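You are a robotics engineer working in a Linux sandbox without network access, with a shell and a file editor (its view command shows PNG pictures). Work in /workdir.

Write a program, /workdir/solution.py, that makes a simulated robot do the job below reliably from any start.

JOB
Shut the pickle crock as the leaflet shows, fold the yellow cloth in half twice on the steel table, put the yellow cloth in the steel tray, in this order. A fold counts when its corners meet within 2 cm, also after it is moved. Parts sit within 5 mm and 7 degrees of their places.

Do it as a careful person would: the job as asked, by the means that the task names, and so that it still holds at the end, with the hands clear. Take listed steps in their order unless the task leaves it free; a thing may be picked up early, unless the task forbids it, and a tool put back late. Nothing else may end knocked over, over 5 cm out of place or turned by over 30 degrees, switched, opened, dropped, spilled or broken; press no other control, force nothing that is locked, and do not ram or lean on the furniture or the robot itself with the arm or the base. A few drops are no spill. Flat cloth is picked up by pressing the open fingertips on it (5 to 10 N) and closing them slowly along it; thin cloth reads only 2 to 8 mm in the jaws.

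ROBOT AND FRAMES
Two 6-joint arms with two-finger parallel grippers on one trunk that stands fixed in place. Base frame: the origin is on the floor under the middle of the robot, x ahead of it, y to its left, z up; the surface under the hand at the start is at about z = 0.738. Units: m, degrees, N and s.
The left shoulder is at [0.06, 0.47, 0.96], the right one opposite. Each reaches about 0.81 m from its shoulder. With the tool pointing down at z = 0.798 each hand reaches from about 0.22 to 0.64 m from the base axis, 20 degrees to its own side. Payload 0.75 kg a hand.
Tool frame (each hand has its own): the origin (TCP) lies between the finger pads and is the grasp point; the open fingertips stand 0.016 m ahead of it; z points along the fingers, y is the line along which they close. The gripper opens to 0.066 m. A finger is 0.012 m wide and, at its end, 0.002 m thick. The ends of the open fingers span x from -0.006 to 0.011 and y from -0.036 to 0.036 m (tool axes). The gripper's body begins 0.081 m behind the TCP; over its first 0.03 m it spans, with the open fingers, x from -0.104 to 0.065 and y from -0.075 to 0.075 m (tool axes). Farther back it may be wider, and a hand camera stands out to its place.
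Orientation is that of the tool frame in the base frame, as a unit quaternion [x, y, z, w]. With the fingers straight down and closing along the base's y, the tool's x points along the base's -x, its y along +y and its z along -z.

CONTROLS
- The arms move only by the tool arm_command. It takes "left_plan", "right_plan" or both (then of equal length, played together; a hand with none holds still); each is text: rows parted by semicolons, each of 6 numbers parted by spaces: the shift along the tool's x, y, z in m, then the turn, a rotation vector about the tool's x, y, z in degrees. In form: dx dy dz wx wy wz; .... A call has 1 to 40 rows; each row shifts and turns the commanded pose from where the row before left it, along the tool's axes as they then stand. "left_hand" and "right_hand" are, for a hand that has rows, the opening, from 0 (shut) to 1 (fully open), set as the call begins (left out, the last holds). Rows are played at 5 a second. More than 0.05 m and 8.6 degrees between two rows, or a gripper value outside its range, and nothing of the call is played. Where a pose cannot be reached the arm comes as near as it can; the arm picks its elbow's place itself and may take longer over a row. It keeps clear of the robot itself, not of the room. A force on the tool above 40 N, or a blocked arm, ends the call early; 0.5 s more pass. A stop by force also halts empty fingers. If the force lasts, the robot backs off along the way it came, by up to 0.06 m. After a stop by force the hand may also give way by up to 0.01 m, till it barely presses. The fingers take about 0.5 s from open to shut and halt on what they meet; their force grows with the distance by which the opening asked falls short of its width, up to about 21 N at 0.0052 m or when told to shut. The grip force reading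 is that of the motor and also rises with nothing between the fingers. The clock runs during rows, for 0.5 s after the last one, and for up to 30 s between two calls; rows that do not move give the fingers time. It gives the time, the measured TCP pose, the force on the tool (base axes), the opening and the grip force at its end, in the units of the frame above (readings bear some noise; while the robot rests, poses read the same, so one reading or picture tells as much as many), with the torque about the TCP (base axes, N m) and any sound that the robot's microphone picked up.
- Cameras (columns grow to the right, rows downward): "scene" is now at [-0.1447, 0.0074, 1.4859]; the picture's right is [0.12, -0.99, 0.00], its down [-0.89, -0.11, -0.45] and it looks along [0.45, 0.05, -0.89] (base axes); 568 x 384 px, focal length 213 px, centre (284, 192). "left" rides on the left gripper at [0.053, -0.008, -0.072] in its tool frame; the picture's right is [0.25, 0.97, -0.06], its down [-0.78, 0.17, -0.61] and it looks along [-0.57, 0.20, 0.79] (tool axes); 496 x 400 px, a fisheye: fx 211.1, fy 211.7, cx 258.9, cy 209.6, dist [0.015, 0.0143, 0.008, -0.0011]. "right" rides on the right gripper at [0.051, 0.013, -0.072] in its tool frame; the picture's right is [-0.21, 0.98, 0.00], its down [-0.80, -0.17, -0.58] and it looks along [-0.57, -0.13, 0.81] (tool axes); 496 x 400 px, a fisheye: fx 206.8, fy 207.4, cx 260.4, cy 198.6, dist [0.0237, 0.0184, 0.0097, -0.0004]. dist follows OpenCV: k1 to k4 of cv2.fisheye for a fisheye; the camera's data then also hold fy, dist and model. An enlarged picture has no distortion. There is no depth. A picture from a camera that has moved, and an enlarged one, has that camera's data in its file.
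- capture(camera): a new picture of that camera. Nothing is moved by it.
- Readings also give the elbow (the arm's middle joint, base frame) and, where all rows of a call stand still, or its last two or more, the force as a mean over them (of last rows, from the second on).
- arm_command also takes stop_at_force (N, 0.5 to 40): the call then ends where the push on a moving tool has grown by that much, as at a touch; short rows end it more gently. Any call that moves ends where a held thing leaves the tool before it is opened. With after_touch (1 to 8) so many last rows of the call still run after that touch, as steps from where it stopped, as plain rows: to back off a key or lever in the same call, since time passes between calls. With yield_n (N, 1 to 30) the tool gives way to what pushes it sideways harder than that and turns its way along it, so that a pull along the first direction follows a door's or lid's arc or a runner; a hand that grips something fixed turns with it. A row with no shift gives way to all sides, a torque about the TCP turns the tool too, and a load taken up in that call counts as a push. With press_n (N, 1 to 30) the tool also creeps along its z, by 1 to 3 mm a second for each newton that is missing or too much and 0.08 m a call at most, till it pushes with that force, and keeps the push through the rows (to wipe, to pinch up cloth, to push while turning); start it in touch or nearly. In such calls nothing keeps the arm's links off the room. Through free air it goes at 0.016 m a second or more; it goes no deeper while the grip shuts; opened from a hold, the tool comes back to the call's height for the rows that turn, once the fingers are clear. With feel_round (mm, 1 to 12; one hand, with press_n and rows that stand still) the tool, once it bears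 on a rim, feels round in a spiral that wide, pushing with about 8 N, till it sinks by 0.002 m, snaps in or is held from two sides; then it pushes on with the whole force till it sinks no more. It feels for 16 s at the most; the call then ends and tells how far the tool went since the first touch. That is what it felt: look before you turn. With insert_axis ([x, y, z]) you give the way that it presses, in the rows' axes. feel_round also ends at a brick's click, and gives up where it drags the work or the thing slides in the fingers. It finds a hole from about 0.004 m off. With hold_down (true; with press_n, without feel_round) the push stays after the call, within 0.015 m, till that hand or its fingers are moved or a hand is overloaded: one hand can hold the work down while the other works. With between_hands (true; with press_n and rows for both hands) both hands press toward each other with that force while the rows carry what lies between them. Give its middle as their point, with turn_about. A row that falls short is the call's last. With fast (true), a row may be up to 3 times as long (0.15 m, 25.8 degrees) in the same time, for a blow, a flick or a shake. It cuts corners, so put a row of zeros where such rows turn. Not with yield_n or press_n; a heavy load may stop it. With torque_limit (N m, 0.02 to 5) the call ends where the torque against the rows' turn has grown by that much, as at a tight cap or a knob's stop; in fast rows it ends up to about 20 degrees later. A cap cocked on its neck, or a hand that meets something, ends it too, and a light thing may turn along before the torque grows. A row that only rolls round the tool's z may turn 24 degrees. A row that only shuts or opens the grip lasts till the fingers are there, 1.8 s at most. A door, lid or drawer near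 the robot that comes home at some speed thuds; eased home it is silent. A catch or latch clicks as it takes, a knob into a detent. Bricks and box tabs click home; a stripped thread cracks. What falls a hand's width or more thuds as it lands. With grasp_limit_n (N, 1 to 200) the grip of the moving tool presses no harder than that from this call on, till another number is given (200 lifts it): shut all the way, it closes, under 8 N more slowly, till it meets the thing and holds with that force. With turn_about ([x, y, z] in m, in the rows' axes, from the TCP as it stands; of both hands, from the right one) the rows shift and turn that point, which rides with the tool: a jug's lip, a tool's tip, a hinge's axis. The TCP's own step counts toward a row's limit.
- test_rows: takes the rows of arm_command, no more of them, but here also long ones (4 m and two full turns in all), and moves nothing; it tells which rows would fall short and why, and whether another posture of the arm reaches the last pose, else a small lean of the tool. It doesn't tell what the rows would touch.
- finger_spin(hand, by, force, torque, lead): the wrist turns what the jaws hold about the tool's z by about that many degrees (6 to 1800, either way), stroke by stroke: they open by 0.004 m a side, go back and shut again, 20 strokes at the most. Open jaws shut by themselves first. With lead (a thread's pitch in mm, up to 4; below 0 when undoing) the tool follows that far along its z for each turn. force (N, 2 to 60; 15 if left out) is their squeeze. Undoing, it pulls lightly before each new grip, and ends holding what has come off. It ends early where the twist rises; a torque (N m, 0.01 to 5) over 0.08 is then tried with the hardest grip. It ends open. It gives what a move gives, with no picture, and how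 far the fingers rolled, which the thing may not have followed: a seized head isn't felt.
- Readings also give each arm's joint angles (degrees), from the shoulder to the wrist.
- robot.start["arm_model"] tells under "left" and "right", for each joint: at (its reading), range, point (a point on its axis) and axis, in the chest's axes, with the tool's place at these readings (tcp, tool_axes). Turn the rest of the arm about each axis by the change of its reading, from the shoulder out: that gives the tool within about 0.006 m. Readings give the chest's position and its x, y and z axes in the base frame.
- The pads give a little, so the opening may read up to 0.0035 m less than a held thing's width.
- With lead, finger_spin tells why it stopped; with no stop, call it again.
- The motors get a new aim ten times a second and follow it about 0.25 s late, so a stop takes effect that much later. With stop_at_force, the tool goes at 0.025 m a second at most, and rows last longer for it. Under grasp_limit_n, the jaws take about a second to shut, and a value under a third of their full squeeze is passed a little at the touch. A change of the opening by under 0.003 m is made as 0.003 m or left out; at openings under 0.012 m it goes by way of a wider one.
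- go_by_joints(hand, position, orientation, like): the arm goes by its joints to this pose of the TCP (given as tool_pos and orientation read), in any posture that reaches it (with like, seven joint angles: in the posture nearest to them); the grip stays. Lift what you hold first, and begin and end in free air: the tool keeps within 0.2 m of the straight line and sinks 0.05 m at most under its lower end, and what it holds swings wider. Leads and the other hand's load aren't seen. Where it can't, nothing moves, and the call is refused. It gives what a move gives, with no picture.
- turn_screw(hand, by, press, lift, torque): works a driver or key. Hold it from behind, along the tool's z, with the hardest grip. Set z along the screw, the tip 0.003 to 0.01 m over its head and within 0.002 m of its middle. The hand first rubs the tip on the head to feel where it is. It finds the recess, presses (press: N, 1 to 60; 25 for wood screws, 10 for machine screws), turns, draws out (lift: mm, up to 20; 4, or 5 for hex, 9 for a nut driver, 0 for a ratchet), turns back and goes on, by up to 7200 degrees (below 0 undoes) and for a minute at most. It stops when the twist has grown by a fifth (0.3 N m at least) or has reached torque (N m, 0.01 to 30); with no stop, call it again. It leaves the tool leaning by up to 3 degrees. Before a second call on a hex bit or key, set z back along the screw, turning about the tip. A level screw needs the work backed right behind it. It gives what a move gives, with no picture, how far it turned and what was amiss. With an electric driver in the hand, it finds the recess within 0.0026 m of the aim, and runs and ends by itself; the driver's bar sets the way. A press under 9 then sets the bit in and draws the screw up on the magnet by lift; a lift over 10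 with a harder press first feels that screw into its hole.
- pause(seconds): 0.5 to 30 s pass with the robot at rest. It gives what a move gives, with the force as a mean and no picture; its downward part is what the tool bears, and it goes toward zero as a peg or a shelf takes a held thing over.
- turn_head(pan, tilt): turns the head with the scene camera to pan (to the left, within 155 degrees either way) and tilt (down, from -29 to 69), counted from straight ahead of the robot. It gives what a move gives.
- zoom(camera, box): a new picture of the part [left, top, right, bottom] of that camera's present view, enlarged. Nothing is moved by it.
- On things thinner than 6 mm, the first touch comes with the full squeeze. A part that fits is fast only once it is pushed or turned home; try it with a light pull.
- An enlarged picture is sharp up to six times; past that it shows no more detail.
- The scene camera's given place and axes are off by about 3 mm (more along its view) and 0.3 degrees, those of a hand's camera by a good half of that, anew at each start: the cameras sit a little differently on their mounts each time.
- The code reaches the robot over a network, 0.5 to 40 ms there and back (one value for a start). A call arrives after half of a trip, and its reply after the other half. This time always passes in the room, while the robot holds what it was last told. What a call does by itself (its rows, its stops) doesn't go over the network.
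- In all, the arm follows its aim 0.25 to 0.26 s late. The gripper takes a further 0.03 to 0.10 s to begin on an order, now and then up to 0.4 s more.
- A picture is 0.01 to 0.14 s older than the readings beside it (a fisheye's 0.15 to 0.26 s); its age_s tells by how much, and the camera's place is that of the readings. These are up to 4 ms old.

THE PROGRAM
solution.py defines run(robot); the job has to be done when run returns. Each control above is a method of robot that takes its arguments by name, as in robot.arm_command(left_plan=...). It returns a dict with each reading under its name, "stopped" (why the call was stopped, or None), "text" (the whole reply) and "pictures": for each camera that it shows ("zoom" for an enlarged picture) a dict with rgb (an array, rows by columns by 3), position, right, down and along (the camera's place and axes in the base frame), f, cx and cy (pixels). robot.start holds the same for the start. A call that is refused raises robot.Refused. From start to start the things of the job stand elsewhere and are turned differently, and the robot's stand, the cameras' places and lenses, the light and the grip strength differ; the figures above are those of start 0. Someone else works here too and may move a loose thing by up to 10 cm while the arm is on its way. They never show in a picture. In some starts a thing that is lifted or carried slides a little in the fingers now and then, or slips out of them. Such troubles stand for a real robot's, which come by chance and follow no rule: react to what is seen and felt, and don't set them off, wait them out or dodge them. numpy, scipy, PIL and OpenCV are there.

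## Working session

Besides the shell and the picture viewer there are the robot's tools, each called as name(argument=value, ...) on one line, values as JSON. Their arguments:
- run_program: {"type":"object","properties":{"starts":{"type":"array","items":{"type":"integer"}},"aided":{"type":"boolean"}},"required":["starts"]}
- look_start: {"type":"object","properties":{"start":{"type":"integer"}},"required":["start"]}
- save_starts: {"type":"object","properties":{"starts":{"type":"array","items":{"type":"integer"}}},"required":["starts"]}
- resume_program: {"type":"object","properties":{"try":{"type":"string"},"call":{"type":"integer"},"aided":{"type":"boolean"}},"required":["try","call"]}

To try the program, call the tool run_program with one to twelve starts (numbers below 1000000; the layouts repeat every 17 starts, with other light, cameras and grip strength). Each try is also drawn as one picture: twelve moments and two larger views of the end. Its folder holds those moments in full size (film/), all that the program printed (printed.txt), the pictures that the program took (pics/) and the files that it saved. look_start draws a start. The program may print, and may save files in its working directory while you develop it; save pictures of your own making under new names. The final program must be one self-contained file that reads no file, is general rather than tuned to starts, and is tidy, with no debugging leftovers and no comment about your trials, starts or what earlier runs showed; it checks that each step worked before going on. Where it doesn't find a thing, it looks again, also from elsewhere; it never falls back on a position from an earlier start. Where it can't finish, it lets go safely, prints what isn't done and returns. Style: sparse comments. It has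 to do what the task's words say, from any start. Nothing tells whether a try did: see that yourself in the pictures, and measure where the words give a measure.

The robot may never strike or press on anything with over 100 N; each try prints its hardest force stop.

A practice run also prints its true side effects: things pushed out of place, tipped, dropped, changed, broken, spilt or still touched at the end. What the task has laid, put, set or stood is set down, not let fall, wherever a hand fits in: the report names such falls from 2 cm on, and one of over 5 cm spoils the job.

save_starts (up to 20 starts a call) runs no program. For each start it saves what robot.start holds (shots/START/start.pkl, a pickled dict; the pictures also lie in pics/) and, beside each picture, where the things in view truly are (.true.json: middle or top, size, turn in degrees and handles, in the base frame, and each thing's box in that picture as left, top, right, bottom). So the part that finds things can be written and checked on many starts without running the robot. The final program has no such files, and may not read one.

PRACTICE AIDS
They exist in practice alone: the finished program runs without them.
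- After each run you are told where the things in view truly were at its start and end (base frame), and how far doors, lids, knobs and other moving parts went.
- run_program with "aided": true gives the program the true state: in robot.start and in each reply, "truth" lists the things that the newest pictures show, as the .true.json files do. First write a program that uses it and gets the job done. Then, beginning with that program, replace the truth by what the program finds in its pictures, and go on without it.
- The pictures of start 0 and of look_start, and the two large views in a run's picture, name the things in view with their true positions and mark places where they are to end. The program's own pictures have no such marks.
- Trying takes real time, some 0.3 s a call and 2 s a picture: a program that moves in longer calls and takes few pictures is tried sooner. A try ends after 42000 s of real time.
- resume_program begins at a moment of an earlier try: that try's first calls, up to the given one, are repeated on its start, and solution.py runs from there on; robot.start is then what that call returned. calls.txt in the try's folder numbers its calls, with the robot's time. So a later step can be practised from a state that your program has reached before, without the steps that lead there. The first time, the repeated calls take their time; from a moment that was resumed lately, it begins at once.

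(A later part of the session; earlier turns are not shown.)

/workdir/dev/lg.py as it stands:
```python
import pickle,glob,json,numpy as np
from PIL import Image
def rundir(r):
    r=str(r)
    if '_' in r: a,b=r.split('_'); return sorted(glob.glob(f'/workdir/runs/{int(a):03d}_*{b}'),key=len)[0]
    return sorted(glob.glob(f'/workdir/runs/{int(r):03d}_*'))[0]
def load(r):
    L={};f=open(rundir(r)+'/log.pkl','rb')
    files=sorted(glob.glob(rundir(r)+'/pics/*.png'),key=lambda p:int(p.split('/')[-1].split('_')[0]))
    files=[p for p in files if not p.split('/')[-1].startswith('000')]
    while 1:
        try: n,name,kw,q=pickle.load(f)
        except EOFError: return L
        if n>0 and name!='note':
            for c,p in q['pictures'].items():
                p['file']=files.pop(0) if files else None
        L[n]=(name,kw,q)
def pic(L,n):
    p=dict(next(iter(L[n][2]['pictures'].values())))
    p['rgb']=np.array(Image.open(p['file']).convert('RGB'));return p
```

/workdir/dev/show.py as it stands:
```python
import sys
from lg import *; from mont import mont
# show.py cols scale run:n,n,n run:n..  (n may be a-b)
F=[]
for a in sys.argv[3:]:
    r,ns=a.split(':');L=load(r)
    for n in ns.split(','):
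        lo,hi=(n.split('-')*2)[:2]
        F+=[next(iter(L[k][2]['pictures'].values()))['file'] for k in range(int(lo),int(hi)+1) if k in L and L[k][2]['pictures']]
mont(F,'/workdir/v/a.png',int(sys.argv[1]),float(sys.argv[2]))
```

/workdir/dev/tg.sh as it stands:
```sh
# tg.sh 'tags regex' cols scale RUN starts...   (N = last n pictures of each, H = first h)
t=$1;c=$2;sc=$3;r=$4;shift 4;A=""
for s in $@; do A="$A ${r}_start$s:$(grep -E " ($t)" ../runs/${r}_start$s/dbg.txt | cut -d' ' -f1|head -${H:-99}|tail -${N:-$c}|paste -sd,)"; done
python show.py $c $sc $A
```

run_program(starts=[1,18,35,52,69,2,19,36,53,70], aided=true)

```text
start 1: the program ran to its end; ended at 424 s after 301 calls; force stops 0; side effects: none; picture: runs/095_start1/film.png
truly, at the start (base frame, m): wooden disc middle [0.422, 0.33, 0.776], turned -90.0 degrees; stone ring middle [0.445, 0.195, 0.764], turned -114.0 degrees; stone ring middle [0.554, 0.188, 0.764], turned -104.0 degrees; crock lid middle [0.342, 0.228, 0.776], turned -90.0 degrees; yellow cloth middle [0.468, -0.052, 0.749], its own corners [[0.306, 0.135, 0.748], [0.509, -0.113, 0.749], [0.602, -0.261, 0.748], [0.603, 0.138, 0.749]], 84% lying open; steel table top [0.6, -0.061, 0.747], turned -90.0 degrees; cloth tray top [0.442, -0.417, 0.751], turned -91.0 degrees; crock work board middle [0.446, 0.274, 0.751], turned -90.0 degrees; pickle crock middle [0.549, 0.316, 0.805], turned -90.0 degrees; steel tray middle [0.442, -0.417, 0.758], turned -91.0 degrees
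truly, at the end (base frame, m): wooden disc middle [0.422, 0.33, 0.776], turned -90.0 degrees; stone ring middle [0.445, 0.195, 0.764], turned -114.0 degrees; stone ring middle [0.554, 0.188, 0.764], turned -104.0 degrees; crock lid middle [0.342, 0.228, 0.776], turned -90.0 degrees; yellow cloth middle [0.453, -0.423, 0.757], its own corners [[0.546, -0.357, 0.753], [0.554, -0.36, 0.755], [0.547, -0.354, 0.764], [0.547, -0.359, 0.752]], 25% lying open; steel table top [0.6, -0.061, 0.747], turned -90.0 degrees; cloth tray top [0.442, -0.417, 0.751], turned -91.0 degrees; steel tray middle [0.442, -0.417, 0.758], turned -91.0 degrees; pickle crock middle [0.549, 0.316, 0.805], turned -90.0 degrees; crock work board middle [0.446, 0.274, 0.751], turned -90.0 degrees
Trying again: the cloth has bunched in the fingers

start 18: the program ran to its end; ended at 517 s after 313 calls; force stops 0; side effects: drying cloth is still touched; picture: runs/095_start18/film.png
truly, at the start (base frame, m): wooden disc middle [0.422, 0.33, 0.776], turned -90.0 degrees; stone ring middle [0.445, 0.195, 0.764], turned -114.0 degrees; stone ring middle [0.554, 0.188, 0.764], turned -104.0 degrees; crock lid middle [0.342, 0.228, 0.776], turned -90.0 degrees; yellow cloth middle [0.468, -0.052, 0.749], its own corners [[0.306, 0.135, 0.748], [0.509, -0.113, 0.749], [0.602, -0.261, 0.748], [0.603, 0.138, 0.749]], 84% lying open; steel table top [0.6, -0.061, 0.747], turned -90.0 degrees; cloth tray top [0.442, -0.417, 0.751], turned -91.0 degrees; crock work board middle [0.446, 0.274, 0.751], turned -90.0 degrees; pickle crock middle [0.549, 0.316, 0.805], turned -90.0 degrees; steel tray middle [0.442, -0.417, 0.758], turned -91.0 degrees
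truly, at the end (base frame, m): wooden disc middle [0.422, 0.33, 0.776], turned -90.0 degrees; stone ring middle [0.445, 0.195, 0.764], turned -114.0 degrees; stone ring middle [0.554, 0.188, 0.764], turned -104.0 degrees; crock lid middle [0.342, 0.228, 0.776], turned -90.0 degrees; yellow cloth middle [0.475, -0.077, 0.752], its own corners [[0.32, 0.111, 0.748], [0.507, -0.138, 0.756], [0.607, -0.277, 0.748], [0.615, 0.089, 0.748]], 75% lying open; steel table top [0.6, -0.061, 0.747], turned -90.0 degrees; cloth tray top [0.442, -0.417, 0.751], turned -91.0 degrees; steel tray middle [0.442, -0.417, 0.758], turned -91.0 degrees; pickle crock leaflet middle [0.78, 0.067, 0.88], turned -102.0 degrees; crock work board middle [0.446, 0.274, 0.751], turned -90.0 degrees; pickle crock middle [0.549, 0.316, 0.805], turned -90.0 degrees
Trying again: the fingers have taken both layers
Trying again: the fingers have taken both layers
Trying again: the fingers have taken both layers
Trying again: the fingers have taken both layers
Trying again: the fingers have taken both layers
Trying again: the fingers have taken both layers
Trying again: the fingers have taken both layers
Trying again: the fingers have taken both layers
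Trying again: the fingers have taken both layers
Trying again: the fingers have taken both layers
Trying again: the fingers have taken both layers

start 35: the program ran to its end; ended at 475 s after 328 calls; force stops 0; side effects: none; picture: runs/095_start35/film.png
truly, at the start (base frame, m): wooden disc middle [0.422, 0.33, 0.776], turned -90.0 degrees; stone ring middle [0.445, 0.195, 0.764], turned -114.0 degrees; stone ring middle [0.554, 0.188, 0.764], turned -104.0 degrees; crock lid middle [0.342, 0.228, 0.776], turned -90.0 degrees; yellow cloth middle [0.468, -0.052, 0.749], its own corners [[0.306, 0.135, 0.748], [0.509, -0.113, 0.749], [0.602, -0.261, 0.748], [0.603, 0.138, 0.749]], 84% lying open; steel table top [0.6, -0.061, 0.747], turned -90.0 degrees; cloth tray top [0.442, -0.417, 0.751], turned -91.0 degrees; crock work board middle [0.446, 0.275, 0.751], turned -90.0 degrees; pickle crock middle [0.549, 0.316, 0.805], turned -90.0 degrees
truly, at the end (base frame, m): wooden disc middle [0.422, 0.33, 0.776], turned -90.0 degrees; stone ring middle [0.445, 0.195, 0.764], turned -114.0 degrees; stone ring middle [0.554, 0.188, 0.764], turned -104.0 degrees; crock lid middle [0.342, 0.228, 0.776], turned -90.0 degrees; yellow cloth middle [0.441, -0.416, 0.758], its own corners [[0.526, -0.348, 0.754], [0.531, -0.342, 0.752], [0.532, -0.341, 0.769], [0.525, -0.348, 0.752]], 26% lying open; steel table top [0.6, -0.061, 0.747], turned -90.0 degrees; cloth tray top [0.442, -0.417, 0.751], turned -91.0 degrees; steel tray middle [0.442, -0.417, 0.758], turned -91.0 degrees; pickle crock middle [0.549, 0.316, 0.805], turned -90.0 degrees; crock work board middle [0.446, 0.275, 0.751], turned -90.0 degrees
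Trying again: the fingers have taken both layers
Trying again: the cloth has bunched in the fingers

start 52: the program ran to its end; ended at 422 s after 278 calls; force stops 0; side effects: none; picture: runs/095_start52/film.png
truly, at the start (base frame, m): wooden disc middle [0.422, 0.33, 0.776], turned -90.0 degrees; stone ring middle [0.445, 0.195, 0.764], turned -114.0 degrees; stone ring middle [0.554, 0.188, 0.764], turned -104.0 degrees; crock lid middle [0.342, 0.228, 0.776], turned -90.0 degrees; yellow cloth middle [0.468, -0.052, 0.749], its own corners [[0.306, 0.135, 0.748], [0.509, -0.113, 0.749], [0.602, -0.261, 0.748], [0.603, 0.138, 0.749]], 84% lying open; steel table top [0.6, -0.061, 0.747], turned -90.0 degrees; cloth tray top [0.442, -0.417, 0.751], turned -91.0 degrees; crock work board middle [0.446, 0.274, 0.751], turned -90.0 degrees; pickle crock middle [0.549, 0.316, 0.805], turned -90.0 degrees; steel tray middle [0.442, -0.417, 0.758], turned -91.0 degrees
truly, at the end (base frame, m): wooden disc middle [0.422, 0.33, 0.776], turned -90.0 degrees; stone ring middle [0.445, 0.195, 0.764], turned -114.0 degrees; stone ring middle [0.554, 0.188, 0.764], turned -104.0 degrees; crock lid middle [0.342, 0.228, 0.776], turned -90.0 degrees; yellow cloth middle [0.452, -0.414, 0.758], its own corners [[0.55, -0.348, 0.754], [0.548, -0.35, 0.756], [0.542, -0.351, 0.769], [0.551, -0.348, 0.752]], 25% lying open; steel table top [0.6, -0.061, 0.747], turned -90.0 degrees; cloth tray top [0.442, -0.417, 0.751], turned -91.0 degrees; steel tray middle [0.442, -0.417, 0.758], turned -91.0 degrees; pickle crock middle [0.549, 0.316, 0.805], turned -90.0 degrees; crock work board middle [0.446, 0.274, 0.751], turned -90.0 degrees

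start 69: the program ran to its end; ended at 596 s after 400 calls; force stops 0; side effects: none; picture: runs/095_start69/film.png
truly, at the start (base frame, m): wooden disc middle [0.422, 0.33, 0.776], turned -90.0 degrees; stone ring middle [0.445, 0.195, 0.764], turned -114.0 degrees; stone ring middle [0.554, 0.188, 0.764], turned -104.0 degrees; crock lid middle [0.342, 0.228, 0.776], turned -90.0 degrees; yellow cloth middle [0.468, -0.052, 0.749], its own corners [[0.306, 0.135, 0.748], [0.509, -0.113, 0.749], [0.602, -0.261, 0.748], [0.603, 0.138, 0.749]], 84% lying open; steel table top [0.6, -0.061, 0.747], turned -90.0 degrees; cloth tray top [0.442, -0.417, 0.751], turned -91.0 degrees; crock work board middle [0.446, 0.274, 0.751], turned -90.0 degrees; pickle crock middle [0.549, 0.316, 0.805], turned -90.0 degrees
truly, at the end (base frame, m): wooden disc middle [0.422, 0.33, 0.776], turned -90.0 degrees; stone ring middle [0.445, 0.195, 0.764], turned -114.0 degrees; stone ring middle [0.554, 0.188, 0.764], turned -104.0 degrees; crock lid middle [0.342, 0.228, 0.776], turned -90.0 degrees; yellow cloth middle [0.446, -0.425, 0.758], its own corners [[0.536, -0.353, 0.754], [0.541, -0.356, 0.754], [0.533, -0.346, 0.764], [0.537, -0.356, 0.752]], 25% lying open; steel table top [0.6, -0.061, 0.747], turned -90.0 degrees; cloth tray top [0.442, -0.417, 0.751], turned -91.0 degrees; steel tray middle [0.442, -0.417, 0.758], turned -91.0 degrees; pickle crock middle [0.549, 0.316, 0.805], turned -90.0 degrees; crock work board middle [0.446, 0.274, 0.751], turned -90.0 degrees
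Trying again: the fingers have taken both layers
Trying again: the fingers have taken both layers
Trying again: the cloth has bunched in the fingers
Trying again: the cloth has bunched in the fingers

start 2: the program ran to its end; ended at 449 s after 310 calls; force stops 0; side effects: none; picture: runs/095_start2/film.png
truly, at the start (base frame, m): wooden disc middle [0.351, 0.365, 0.764], turned -114.0 degrees; stone ring middle [0.422, 0.167, 0.752], turned -15.0 degrees; stone ring middle [0.685, 0.168, 0.744], turned 126.0 degrees; crock lid middle [0.323, 0.223, 0.764], turned -92.0 degrees; yellow cloth middle [0.417, -0.063, 0.739], its own corners [[0.287, 0.134, 0.737], [0.271, -0.264, 0.74], [0.393, -0.135, 0.738], [0.582, 0.124, 0.737]], 87% lying open; steel table top [0.57, -0.075, 0.736], turned -92.0 degrees; cloth tray top [0.421, -0.4, 0.74], turned -85.0 degrees; pickle crock middle [0.533, 0.304, 0.793], turned -92.0 degrees; crock work board middle [0.429, 0.266, 0.74], turned -92.0 degrees
truly, at the end (base frame, m): wooden disc middle [0.351, 0.365, 0.764], turned -114.0 degrees; stone ring middle [0.422, 0.167, 0.752], turned -15.0 degrees; stone ring middle [0.685, 0.168, 0.744], turned 126.0 degrees; crock lid middle [0.323, 0.223, 0.764], turned -92.0 degrees; yellow cloth middle [0.434, -0.404, 0.746], its own corners [[0.513, -0.319, 0.742], [0.525, -0.322, 0.754], [0.517, -0.342, 0.75], [0.515, -0.32, 0.741]], 25% lying open; steel table top [0.57, -0.075, 0.736], turned -92.0 degrees; cloth tray top [0.421, -0.4, 0.74], turned -85.0 degrees; steel tray middle [0.421, -0.4, 0.747], turned -85.0 degrees; pickle crock middle [0.533, 0.304, 0.793], turned -92.0 degrees; crock work board middle [0.429, 0.266, 0.74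], turned -92.0 degrees
Trying again: the cloth has bunched in the fingers

start 19: the program ran to its end; ended at 451 s after 313 calls; force stops 0; side effects: none; picture: runs/095_start19/film.png
truly, at the start (base frame, m): wooden disc middle [0.351, 0.365, 0.764], turned -114.0 degrees; stone ring middle [0.422, 0.167, 0.752], turned -15.0 degrees; stone ring middle [0.685, 0.167, 0.744], turned 126.0 degrees; crock lid middle [0.323, 0.223, 0.764], turned -92.0 degrees; yellow cloth middle [0.417, -0.063, 0.739], its own corners [[0.287, 0.134, 0.737], [0.271, -0.264, 0.74], [0.393, -0.135, 0.738], [0.582, 0.124, 0.737]], 87% lying open; steel table top [0.57, -0.075, 0.736], turned -92.0 degrees; cloth tray top [0.421, -0.4, 0.74], turned -85.0 degrees; crock work board middle [0.429, 0.266, 0.74], turned -92.0 degrees; pickle crock middle [0.533, 0.303, 0.793], turned -92.0 degrees
truly, at the end (base frame, m): wooden disc middle [0.351, 0.365, 0.764], turned -114.0 degrees; stone ring middle [0.422, 0.167, 0.752], turned -15.0 degrees; stone ring middle [0.685, 0.167, 0.744], turned 126.0 degrees; crock lid middle [0.323, 0.223, 0.764], turned -92.0 degrees; yellow cloth middle [0.422, -0.403, 0.747], its own corners [[0.512, -0.325, 0.743], [0.513, -0.326, 0.754], [0.5, -0.331, 0.748], [0.513, -0.327, 0.741]], 24% lying open; steel table top [0.57, -0.075, 0.736], turned -92.0 degrees; cloth tray top [0.421, -0.4, 0.74], turned -85.0 degrees; steel tray middle [0.421, -0.4, 0.747], turned -85.0 degrees; pickle crock middle [0.533, 0.303, 0.793], turned -92.0 degrees; crock work board middle [0.429, 0.266, 0.74], turned -92.0 degrees
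Trying again: the fingers have missed the cloth

start 36: the program ran to its end; ended at 469 s after 319 calls; force stops 0; side effects: none; picture: runs/095_start36/film.png
truly, at the start (base frame, m): wooden disc middle [0.351, 0.365, 0.764], turned -114.0 degrees; stone ring middle [0.422, 0.167, 0.752], turned -15.0 degrees; stone ring middle [0.685, 0.168, 0.744], turned 126.0 degrees; crock lid middle [0.323, 0.223, 0.764], turned -92.0 degrees; yellow cloth middle [0.417, -0.063, 0.739], its own corners [[0.287, 0.134, 0.737], [0.271, -0.264, 0.74], [0.393, -0.135, 0.738], [0.582, 0.124, 0.737]], 87% lying open; steel table top [0.57, -0.075, 0.736], turned -92.0 degrees; cloth tray top [0.421, -0.4, 0.74], turned -85.0 degrees; pickle crock middle [0.533, 0.304, 0.793], turned -92.0 degrees; crock work board middle [0.429, 0.266, 0.74], turned -92.0 degrees; steel tray middle [0.421, -0.4, 0.747], turned -85.0 degrees; pickle crock leaflet middle [0.706, -0.128, 0.869], turned -88.0 degrees
truly, at the end (base frame, m): wooden disc middle [0.351, 0.365, 0.764], turned -114.0 degrees; stone ring middle [0.422, 0.167, 0.752], turned -15.0 degrees; stone ring middle [0.685, 0.168, 0.744], turned 126.0 degrees; crock lid middle [0.323, 0.223, 0.764], turned -92.0 degrees; yellow cloth middle [0.439, -0.403, 0.746], its own corners [[0.527, -0.327, 0.742], [0.53, -0.324, 0.749], [0.524, -0.332, 0.755], [0.528, -0.328, 0.741]], 24% lying open; steel table top [0.57, -0.075, 0.736], turned -92.0 degrees; cloth tray top [0.421, -0.4, 0.74], turned -85.0 degrees; steel tray middle [0.421, -0.4, 0.747], turned -85.0 degrees; pickle crock middle [0.533, 0.304, 0.793], turned -92.0 degrees; crock work board middle [0.429, 0.266, 0.74], turned -92.0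 degrees
Trying again: the fingers have missed the cloth

start 53: the program ran to its end; ended at 888 s after 518 calls; force stops 0; side effects: drying cloth is still touched; picture: runs/095_start53/film.png
truly, at the start (base frame, m): wooden disc middle [0.351, 0.365, 0.764], turned -114.0 degrees; stone ring middle [0.422, 0.167, 0.752], turned -15.0 degrees; stone ring middle [0.685, 0.168, 0.744], turned 126.0 degrees; crock lid middle [0.323, 0.223, 0.764], turned -92.0 degrees; yellow cloth middle [0.417, -0.063, 0.739], its own corners [[0.287, 0.134, 0.737], [0.271, -0.264, 0.74], [0.393, -0.135, 0.738], [0.582, 0.124, 0.737]], 87% lying open; steel table top [0.57, -0.075, 0.736], turned -92.0 degrees; cloth tray top [0.421, -0.4, 0.74], turned -85.0 degrees; crock work board middle [0.429, 0.266, 0.74], turned -92.0 degrees; pickle crock middle [0.533, 0.304, 0.793], turned -92.0 degrees; steel tray middle [0.421, -0.4, 0.747], turned -85.0 degrees; pickle crock leaflet middle [0.706, -0.128, 0.869], turned -88.0 degrees
truly, at the end (base frame, m): wooden disc middle [0.351, 0.365, 0.764], turned -114.0 degrees; stone ring middle [0.422, 0.167, 0.752], turned -15.0 degrees; stone ring middle [0.685, 0.168, 0.744], turned 126.0 degrees; crock lid middle [0.323, 0.223, 0.764], turned -92.0 degrees; yellow cloth middle [0.549, -0.153, 0.901], its own corners [[0.53, 0.036, 0.951], [0.552, -0.326, 0.953], [0.567, -0.343, 0.827], [0.522, 0.01, 0.785]], 20% lying open; steel table top [0.57, -0.075, 0.736], turned -92.0 degrees; cloth tray top [0.46, -0.378, 0.74], turned -91.0 degrees; steel tray middle [0.46, -0.378, 0.747], turned -91.0 degrees; pickle crock leaflet middle [0.706, -0.128, 0.869], turned -88.0 degrees; pickle crock middle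 [0.533, 0.304, 0.793], turned -92.0 degrees; crock work board middle [0.429, 0.266, 0.74], turned -92.0 degrees
Trying again: the fingers have missed the cloth
Trying again: the fingers have missed the cloth
Trying again: the fingers have taken both layers
Trying again: a pose is out of reach
Trying again: a pose is out of reach
Trying again: a pose is out of reach
Trying again: a pose is out of reach
Trying again: a pose is out of reach
Trying again: something is in the hand's way
Trying again: a pose is out of reach
Trying again: the fingers have missed the cloth

start 70: the program ran to its end; ended at 552 s after 362 calls; force stops 0; side effects: none; picture: runs/095_start70/film.png
truly, at the start (base frame, m): wooden disc middle [0.351, 0.365, 0.764], turned -114.0 degrees; stone ring middle [0.422, 0.167, 0.752], turned -15.0 degrees; stone ring middle [0.685, 0.168, 0.744], turned 126.0 degrees; crock lid middle [0.323, 0.223, 0.764], turned -92.0 degrees; yellow cloth middle [0.417, -0.063, 0.739], its own corners [[0.287, 0.134, 0.737], [0.271, -0.264, 0.74], [0.393, -0.135, 0.738], [0.582, 0.124, 0.737]], 87% lying open; steel table top [0.57, -0.075, 0.736], turned -92.0 degrees; cloth tray top [0.421, -0.4, 0.74], turned -85.0 degrees; crock work board middle [0.429, 0.266, 0.74], turned -92.0 degrees; pickle crock middle [0.533, 0.304, 0.793], turned -92.0 degrees
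truly, at the end (base frame, m): wooden disc middle [0.351, 0.365, 0.764], turned -114.0 degrees; stone ring middle [0.422, 0.167, 0.752], turned -15.0 degrees; stone ring middle [0.685, 0.168, 0.744], turned 126.0 degrees; crock lid middle [0.323, 0.223, 0.764], turned -92.0 degrees; yellow cloth middle [0.431, -0.404, 0.745], its own corners [[0.516, -0.331, 0.742], [0.527, -0.329, 0.745], [0.522, -0.328, 0.745], [0.514, -0.333, 0.741]], 23% lying open; steel table top [0.57, -0.075, 0.736], turned -92.0 degrees; cloth tray top [0.421, -0.4, 0.74], turned -85.0 degrees; steel tray middle [0.421, -0.4, 0.747], turned -85.0 degrees; pickle crock middle [0.533, 0.304, 0.793], turned -92.0 degrees; crock work board middle [0.429, 0.266, 0.74], turned -92.0 degrees
Trying again: the fingers have missed the cloth
Trying again: the fingers have missed the cloth
Trying again: the cloth has bunched in the fingers
```

```bash
cd /workdir/dev && python a40.py 95 95; ./d3 095 1 18 35 52 69 2 19 36 53 70 | sed 's/flap [^]]*] [^]]*]//g;s/flat [^]]*] [^]]*]/flat/g;s/SETBACK the//'
```

```text
95 s1     0    0   16   15    0    4    3  2.0  |  -34    0   10   16   17   -7   -9  2.0
95 s19    3   -0   18   12   -1    6    4  2.1  |    3    1   15   14   -8   12    5  2.1
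95 s2    -1    2   17   16    0    9    4  2.2  |    8   -1   15   13   -9   16    7  1.9
95 s35    2   -1   17   17   -1    7   -1  1.9  |  -16    2   15   16   30  -18  -28  2.1
95 s36    1    0   17   15    1    3    2  2.2  |    3   -1   13   17   -5   11    4  1.9
95 s52    5   -1   17   15    0    8    2  2.2  |   -4   -0   16   17   11    0   -6  2.2
95 s69    1    2   19   14    0    3    1  2.1  |   -7   -0   15   17   13   -9  -11  2.3
95 s70    2    2   21   15   -1    7    0  2.1  |   14   -1   20    9   -6   11    5  2.4
== 1  pinch [1.6] [11] dragged 2 flat [267 -415 1] [42 -355 4] pinch [2. 2.] [4 17] strip [2 -4 1] [-395 14 1] [-386 7 13] c [0 1] trim [-5 8] [-1 0] pinch [8.5 4.4] [14 15] 
  135  cloth has bunched in the fingers strip [2 -4 1] [-385 15 4] [-384 3 17] c [-2 -1] trim [-5 7] [-2 0] pinch [4. 4.6] [21 19] lifted [-4 23 -1] [1 8 17] c [5 3] seen [0 -6] 1 seen [0 0] 1 
  186 over [-36 -28 19] swept [-16 3 23] [4 -9 7] iron [2 -4] [-2 7] [7 -4] [3 2 15 1] 0.26 max 14 19 2 
  231 FOLD2 [2 -4] [1 5] [8 0] [3 4 12 1] 0.26 max 9 14 trim [0 1] pinch [10.9] [13] out -21 0.99 
  301 TRAY [1 -2] [1 3] [8 -3] [6 8 17 5] 0.25 max 9 13 [11 -6] 0
== 18  pinch [1.9] [12] dragged 31 
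  44  fingers have taken both layers  pinch [2.5] [12] 
  66  fingers have taken both layers  pinch [2.9] [13] 
  91  fingers have taken both layers  pinch [3.2] [9] 
  111  fingers have taken both layers  pinch [2.9] [9] 
  142  fingers have taken both layers  pinch [2.9] [10] 
  168  fingers have taken both layers  pinch [2.9] [4] 
  195  fingers have taken both layers  pinch [3.2] [9] 
  218  fingers have taken both layers  pinch [2.9] [10] 
  241  fingers have taken both layers  pinch [2.9] [10] 
  262  fingers have taken both layers  pinch [2.9] [8] 
  292  fingers have taken both layers  pinch [2.9] [8] turn_back:1250 < fold:1375 < persist:40 < main:1510 < run:1488 Setback('the fingers have taken both layers')
== 35  pinch [2.2] [10] dragged 34 
  50  fingers have taken both layers  pinch [1.9] [8] dragged 1 flat [244 -419 1] [-16 -371 20] pinch [1.9 2.1] [13 15] strip [-2 -7 1] [-398 17 1] [-371 -3 22] c [-1 11] trim [-6 9] [-2 0] pinch [7.8 3.4] [19 16] 
  163  cloth has bunched in the fingers strip [-1 -6 1] [-388 7 3] [-370 -1 26] c [-7 4] trim [-8 9] [2 0] pinch [4. 2.6] [16 17] lifted [-6 22 0] [4 9 33] c [6 8] seen [0 -7] 1 seen [3 0] 1 
  215 over [-32 -34 17] swept [-17 -4 28] [7 1 1] iron [-1 -4] [-1 15] [6 6] [3 1 14 1] 0.27 max 19 23 2 
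  260 FOLD2 [-1 -4] [-1 14] [5 7] [3 1 16 1] 0.27 max 18 23 trim [0 0] pinch [7.8] [10] out -17 0.51 
  328 TRAY [-1 0] [6 7] [5 6] [7 5 22 5] 0.26 max 10 20 [-1 1] 0
== 52  pinch [1.9] [16] dragged 2 flat [271 -412 1] [-5 -381 14] flat [271 -412 1] [-15 -391 12] pinch [2.2 2.2] [10 14] strip [0 -7 1] [-398 12 1] [-392 13 14] c [-1 4] trim [-5 1] [-1 0] pinch [4.8 4.8] [16 15] lifted [-2 18 -1] [1 7 17] c [3 0] seen [0 -1] 1 seen [2 0] 1 
  163 over [-40 -13 16] swept [-24 4 26] [-7 -2 15] iron [1 -5] [-13 5] [-4 1] [3 2 19 2] 0.26 max 17 24 2 
  212 FOLD2 [1 -5] [-9 7] [-2 3] [3 3 16 1] 0.26 max 16 22 trim [0 0] pinch [7.4] [12] out -20 0.84 
  278 TRAY [1 0] [-8 -3] [-2 -2] [7 9 22 5] 0.25 max 9 19 [10 3] 0
== 69  pinch [1.8] [10] dragged 34 
  49  fingers have taken both layers  pinch [2.3] [10] 
  70  fingers have taken both layers  pinch [2.1] [10] dragged -3 flat [249 -421 1] [-16 -374 9] flat [249 -421 1] [-30 -384 18] pinch [2.1 2.3] [9 15] strip [0 -4 1] [-396 8 1] [-384 -1 20] c [-3 -2] trim [-5 2] [-1 0] pinch [8.3 4.2] [17 14] 
  206  cloth has bunched in the fingers strip [0 -4 1] [-392 -2 2] [-384 -5 21] c [-4 -2] trim [-5 -2] [1 0] pinch [7.3 3.1] [20 17] 
  241  cloth has bunched in the fingers strip [0 -3 1] [-390 -4 1] [-383 -14 21] c [0 0] trim [-3 1] [7 1] pinch [5.7 3.4] [17 16] lifted [-5 20 -3] [-1 0 14] c [4 2] seen [0 -2] 1 seen [0 0] 1 
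  285 over [-33 -21 16] swept [-18 -2 24] [2 -13 8] iron [1 -3] [-8 3] [5 -7] [3 3 18 1] 0.26 max 16 22 2 
  329 FOLD2 [1 -3] [-2 4] [6 -5] [3 3 13 1] 0.26 max 12 16 out 200 0.67 trim [0 0] pinch [3.6] [13] out -8 0.67 
  400 TRAY [1 -3] [-3 7] [5 -3] [7 7 17 5] 0.25 max 13 16 [4 -8] 0
== 2  pinch [1.5] [15] dragged 4 flat [272 -372 8] [-1 -397 6] flat [279 -383 9] [0 -397 6] pinch [2.2 1.9] [5 15] strip [-1 -7 2] [-330 -11 1] [-337 6 11] c [-1 19] trim [5 9] [0 0] pinch [10.7 3.3] [19 19] 
  139  cloth has bunched in the fingers strip [-1 -8 2] [-331 -12 1] [-337 3 6] c [0 16] trim [7 9] [0 0] pinch [2.2 2.6] [19 17] lifted [-11 4 1] [-19 19 1] c [5 7] seen [0 -7] 1 seen [0 0] 1 
  193 over [-34 -31 19] swept [-13 -28 7] [-2 -6 24] iron [2 -6] [-8 -24] [11 -4] [2 15 6 1] 0.26 max 28 29 2 
  240 FOLD2 [2 -6] [1 -17] [12 -4] [2 12 9 1] 0.26 max 17 18 out 198 0.88 trim [0 1] pinch [7.4] [14] out -23 0.88 
  310 TRAY [2 -1] [4 -23] [12 -3] [6 18 14 5] 0.25 max 23 25 [13 -4] 0
== 19  pinch [0.] [16] 
  49  fingers have missed the cloth  pinch [1.8] [17] dragged 3 flat [260 -372 17] [-4 -396 6] flat [280 -386 10] [-3 -396 6] pinch [2.1 2.1] [10 15] strip [-2 -4 1] [-337 -15 1] [-342 -4 11] c [-3 12] trim [2 1] [2 0] pinch [2.4 4.6] [20 21] lifted [-3 6 1] [-10 17 5] c [2 3] seen [0 -3] 1 seen [-1 0] 1 
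  209 over [-40 -18 17] swept [-19 -6 8] [-7 -1 23] iron [2 -2] [-16 -3] [1 0] [2 16 7 1] 0.26 max 18 19 2 
  257 FOLD2 [2 -3] [-12 2] [2 0] [2 13 8 1] 0.26 max 15 16 out 199 0.72 trim [0 0] pinch [5.9] [15] out -23 0.82 
  313 TRAY [1 -2] [-12 -6] [1 -1] [7 18 12 5] 0.24 max 14 15 [1 -3] 0
== 36  pinch [0.] [13] 
  48  fingers have missed the cloth  pinch [2.2] [15] dragged -1 flat [241 -364 17] [-3 -398 5] flat [282 -380 13] [-3 -397 5] pinch [2.2 1.9] [5 16] strip [-1 -3 2] [-322 -45 1] [-326 -35 5] c [-2 10] trim [4 3] [2 0] pinch [4.2 4.6] [16 20] lifted [-4 16 -1] [-11 18 4] c [-2 -12] seen [-2 11] 1 seen [-4 -1] 1 
  204 over [-47 -16 23] swept [-16 2 19] [0 5 17] iron [2 -2] [-9 1] [4 6] [3 9 16 1] 0.27 max 14 19 2 
  255 FOLD2 [2 -1] [-6 6] [4 7] [3 9 15 1] 0.25 max 11 18 out 199 0.72 trim [0 3] pinch [4.3] [14] out -21 0.68 
  319 TRAY [1 -1] [-3 -5] [3 3] [6 13 19 5] 0.24 max 10 15 [18 -3] 0
== 53  pinch [0.] [14] 
  40  fingers have missed the cloth  pinch [0.] [11] 
  67  fingers have missed the cloth  pinch [2.1] [15] dragged 20 
  91  fingers have taken both layers pinch [2.3 2.3] [17 20] 
  124 STOP ['left hand out of reach, approached as far as the arm can: row 23 (row 23: the arm is stretched; short by 0.015 m and 2.0 degrees)'] 
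  124 SETBACK a pose is out of reach pinch [1.8 2.1] [9 11] laid [322 103 1] [257 0 5] [249 -368 1] [7 -383 3] 
  177 STOP ["left hand out of reach, approached as far as the arm can: row 1 (row 1: the arm can't take that pose from this posture; short by 0.0 m and 3.0 degrees)"] pinch [2.3 2.3] [-2 16] 
  209 STOP ['left hand out of reach, approached as far as the arm can: row 23 (row 23: the arm is stretched; short by 0.008 m and 1.0 degrees)'] 
  209 SETBACK a pose is out of reach pinch [2.1 2.1] [8 19] 
  240 STOP ['left hand out of reach, approached as far as the arm can: row 21 (row 21: the arm is stretched; short by 0.012 m and 1.0 degrees)'] 
  240 SETBACK a pose is out of reach pinch [3. 2.1] [13 25] 
  283 STOP ['left hand out of reach, approached as far as the arm can: row 20 (row 20: the arm is stretched; short by 0.01 m and 1.0 degrees)'] 
  283 SETBACK a pose is out of reach pinch [2.3 3.9] [13 21] 
  313 STOP ['left hand out of reach, approached as far as the arm can: row 20 (row 20: the arm is stretched; short by 0.007 m and 0.0 degrees)'] 
  313 SETBACK a pose is out of reach 
  326 SETBACK something is in the hand's way pinch [2.3 2.3] [10 22] laid [423 57 1] [120 -21 1] [147 -357 6] [-24 -357 16] 
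  371 STOP ["left hand out of reach, approached as far as the arm can: row 1 (row 1: the arm can't take that pose from this posture; short by 0.0 m and 3.0 degrees)"] pinch [2.1 2.3] [-1 21] 
  401 STOP ['left hand out of reach, approached as far as the arm can: row 16 (row 16: the arm is stretched; short by 0.007 m and 0.0 degrees)'] 
  401 SETBACK a pose is out of reach pinch [0. 1.6] [12 23] 
  438  fingers have missed the cloth pinch [2.5 2.8] [7 20] laid [415 35 1] [154 -25 13] [174 -358 16] [20 -356 5] 
  480 STOP ["left hand out of reach, approached as far as the arm can: row 1 (row 1: the arm can't take that pose from this posture; short by 0.0 m and 3.0 degrees)"] pinch [2.3 2.3] [-1 19] 
  518 STOP ['left hand out of reach, approached as far as the arm can: row 15 (row 15: the arm is stretched; short by 0.014 m and 0.0 degrees)'] send:202 < play:221 < move:224 < follow:1178 < hang_and_lay:1181 < spread_out:1202 < fold:1386 < persist:40 < main:1510 < run:1488 Setback('a pose is out of reach')
== 70  pinch [0.] [14] 
  42  fingers have missed the cloth  pinch [0.] [15] 
  63  fingers have missed the cloth  pinch [2.1] [18] dragged -1 flat [255 -366 5] [-6 -381 2] flat [267 -365 3] [-6 -381 2] pinch [2.1 2.4] [9 18] strip [0 -6 1] [-338 -30 1] [-343 -19 6] c [-6 10] trim [0 3] [2 0] pinch [9.6 4.8] [20 17] 
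  201  cloth has bunched in the fingers strip [0 -6 1] [-334 -33 3] [-339 -22 10] c [-1 12] trim [0 4] [-1 0] pinch [3. 3.9] [18 19] lifted [-3 12 19] [1 24 31] c [7 5] seen [0 -4] 1 seen [-3 0] 1 
  253 over [-36 -26 24] swept [0 -5 12] [10 5 3] iron [0 -5] [4 0] [10 6] [2 2 6 1] 0.26 max 15 15 2 
  302 FOLD2 [0 -6] [7 6] [10 6] [2 2 5 1] 0.26 max 16 16 trim [0 2] pinch [3.6] [15] out -24 0.97 
  362 TRAY [-2 -2] [6 3] [11 2] [6 9 9 5] 0.23 max 14 14 [10 -4] 0
```

```bash
cd /workdir/dev; grep -E "look|flap" ../runs/095_start53/dbg.txt | head -8; grep -E "look|flap" ../runs/095_start18/dbg.txt | head -8; H=5 N=5 sh tg.sh 'state|dragged' 5 0.6 095 18 53 69
```

```text
25 look [429 -65] [299 392] -1.0 [  5 102   1   4]
26 flap [ 404 -128] [ 392 -134]
46 look [430 -65] [289 386] -0.8 [  4 103   1   2]
47 flap [ 397 -129] [ 397 -135]
73 look [433 -64] [285 382] -0.1 [  4 104   2   3]
74 flap [ 401 -118] [ 399 -128]
97 look [444 -74] [284 364] 2.9 [  4 109   3   2]
130 look [449 -90] [196 383] 1.9 [28 14 15  6]
25 look [458 -60] [301 397] -0.4 [144   3   1   1]
26 flap [ 513 -106] [ 510 -112]
50 look [439 -79] [302 389] -4.8 [157   2   1   1]
51 flap [ 499 -112] [ 486 -133]
72 look [439 -81] [306 388] -5.8 [158   2   1   1]
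73 flap [ 499 -109] [ 482 -136]
97 look [441 -83] [306 386] -5.9 [160   3   1   1]
98 flap [ 502 -108] [ 487 -137]
```

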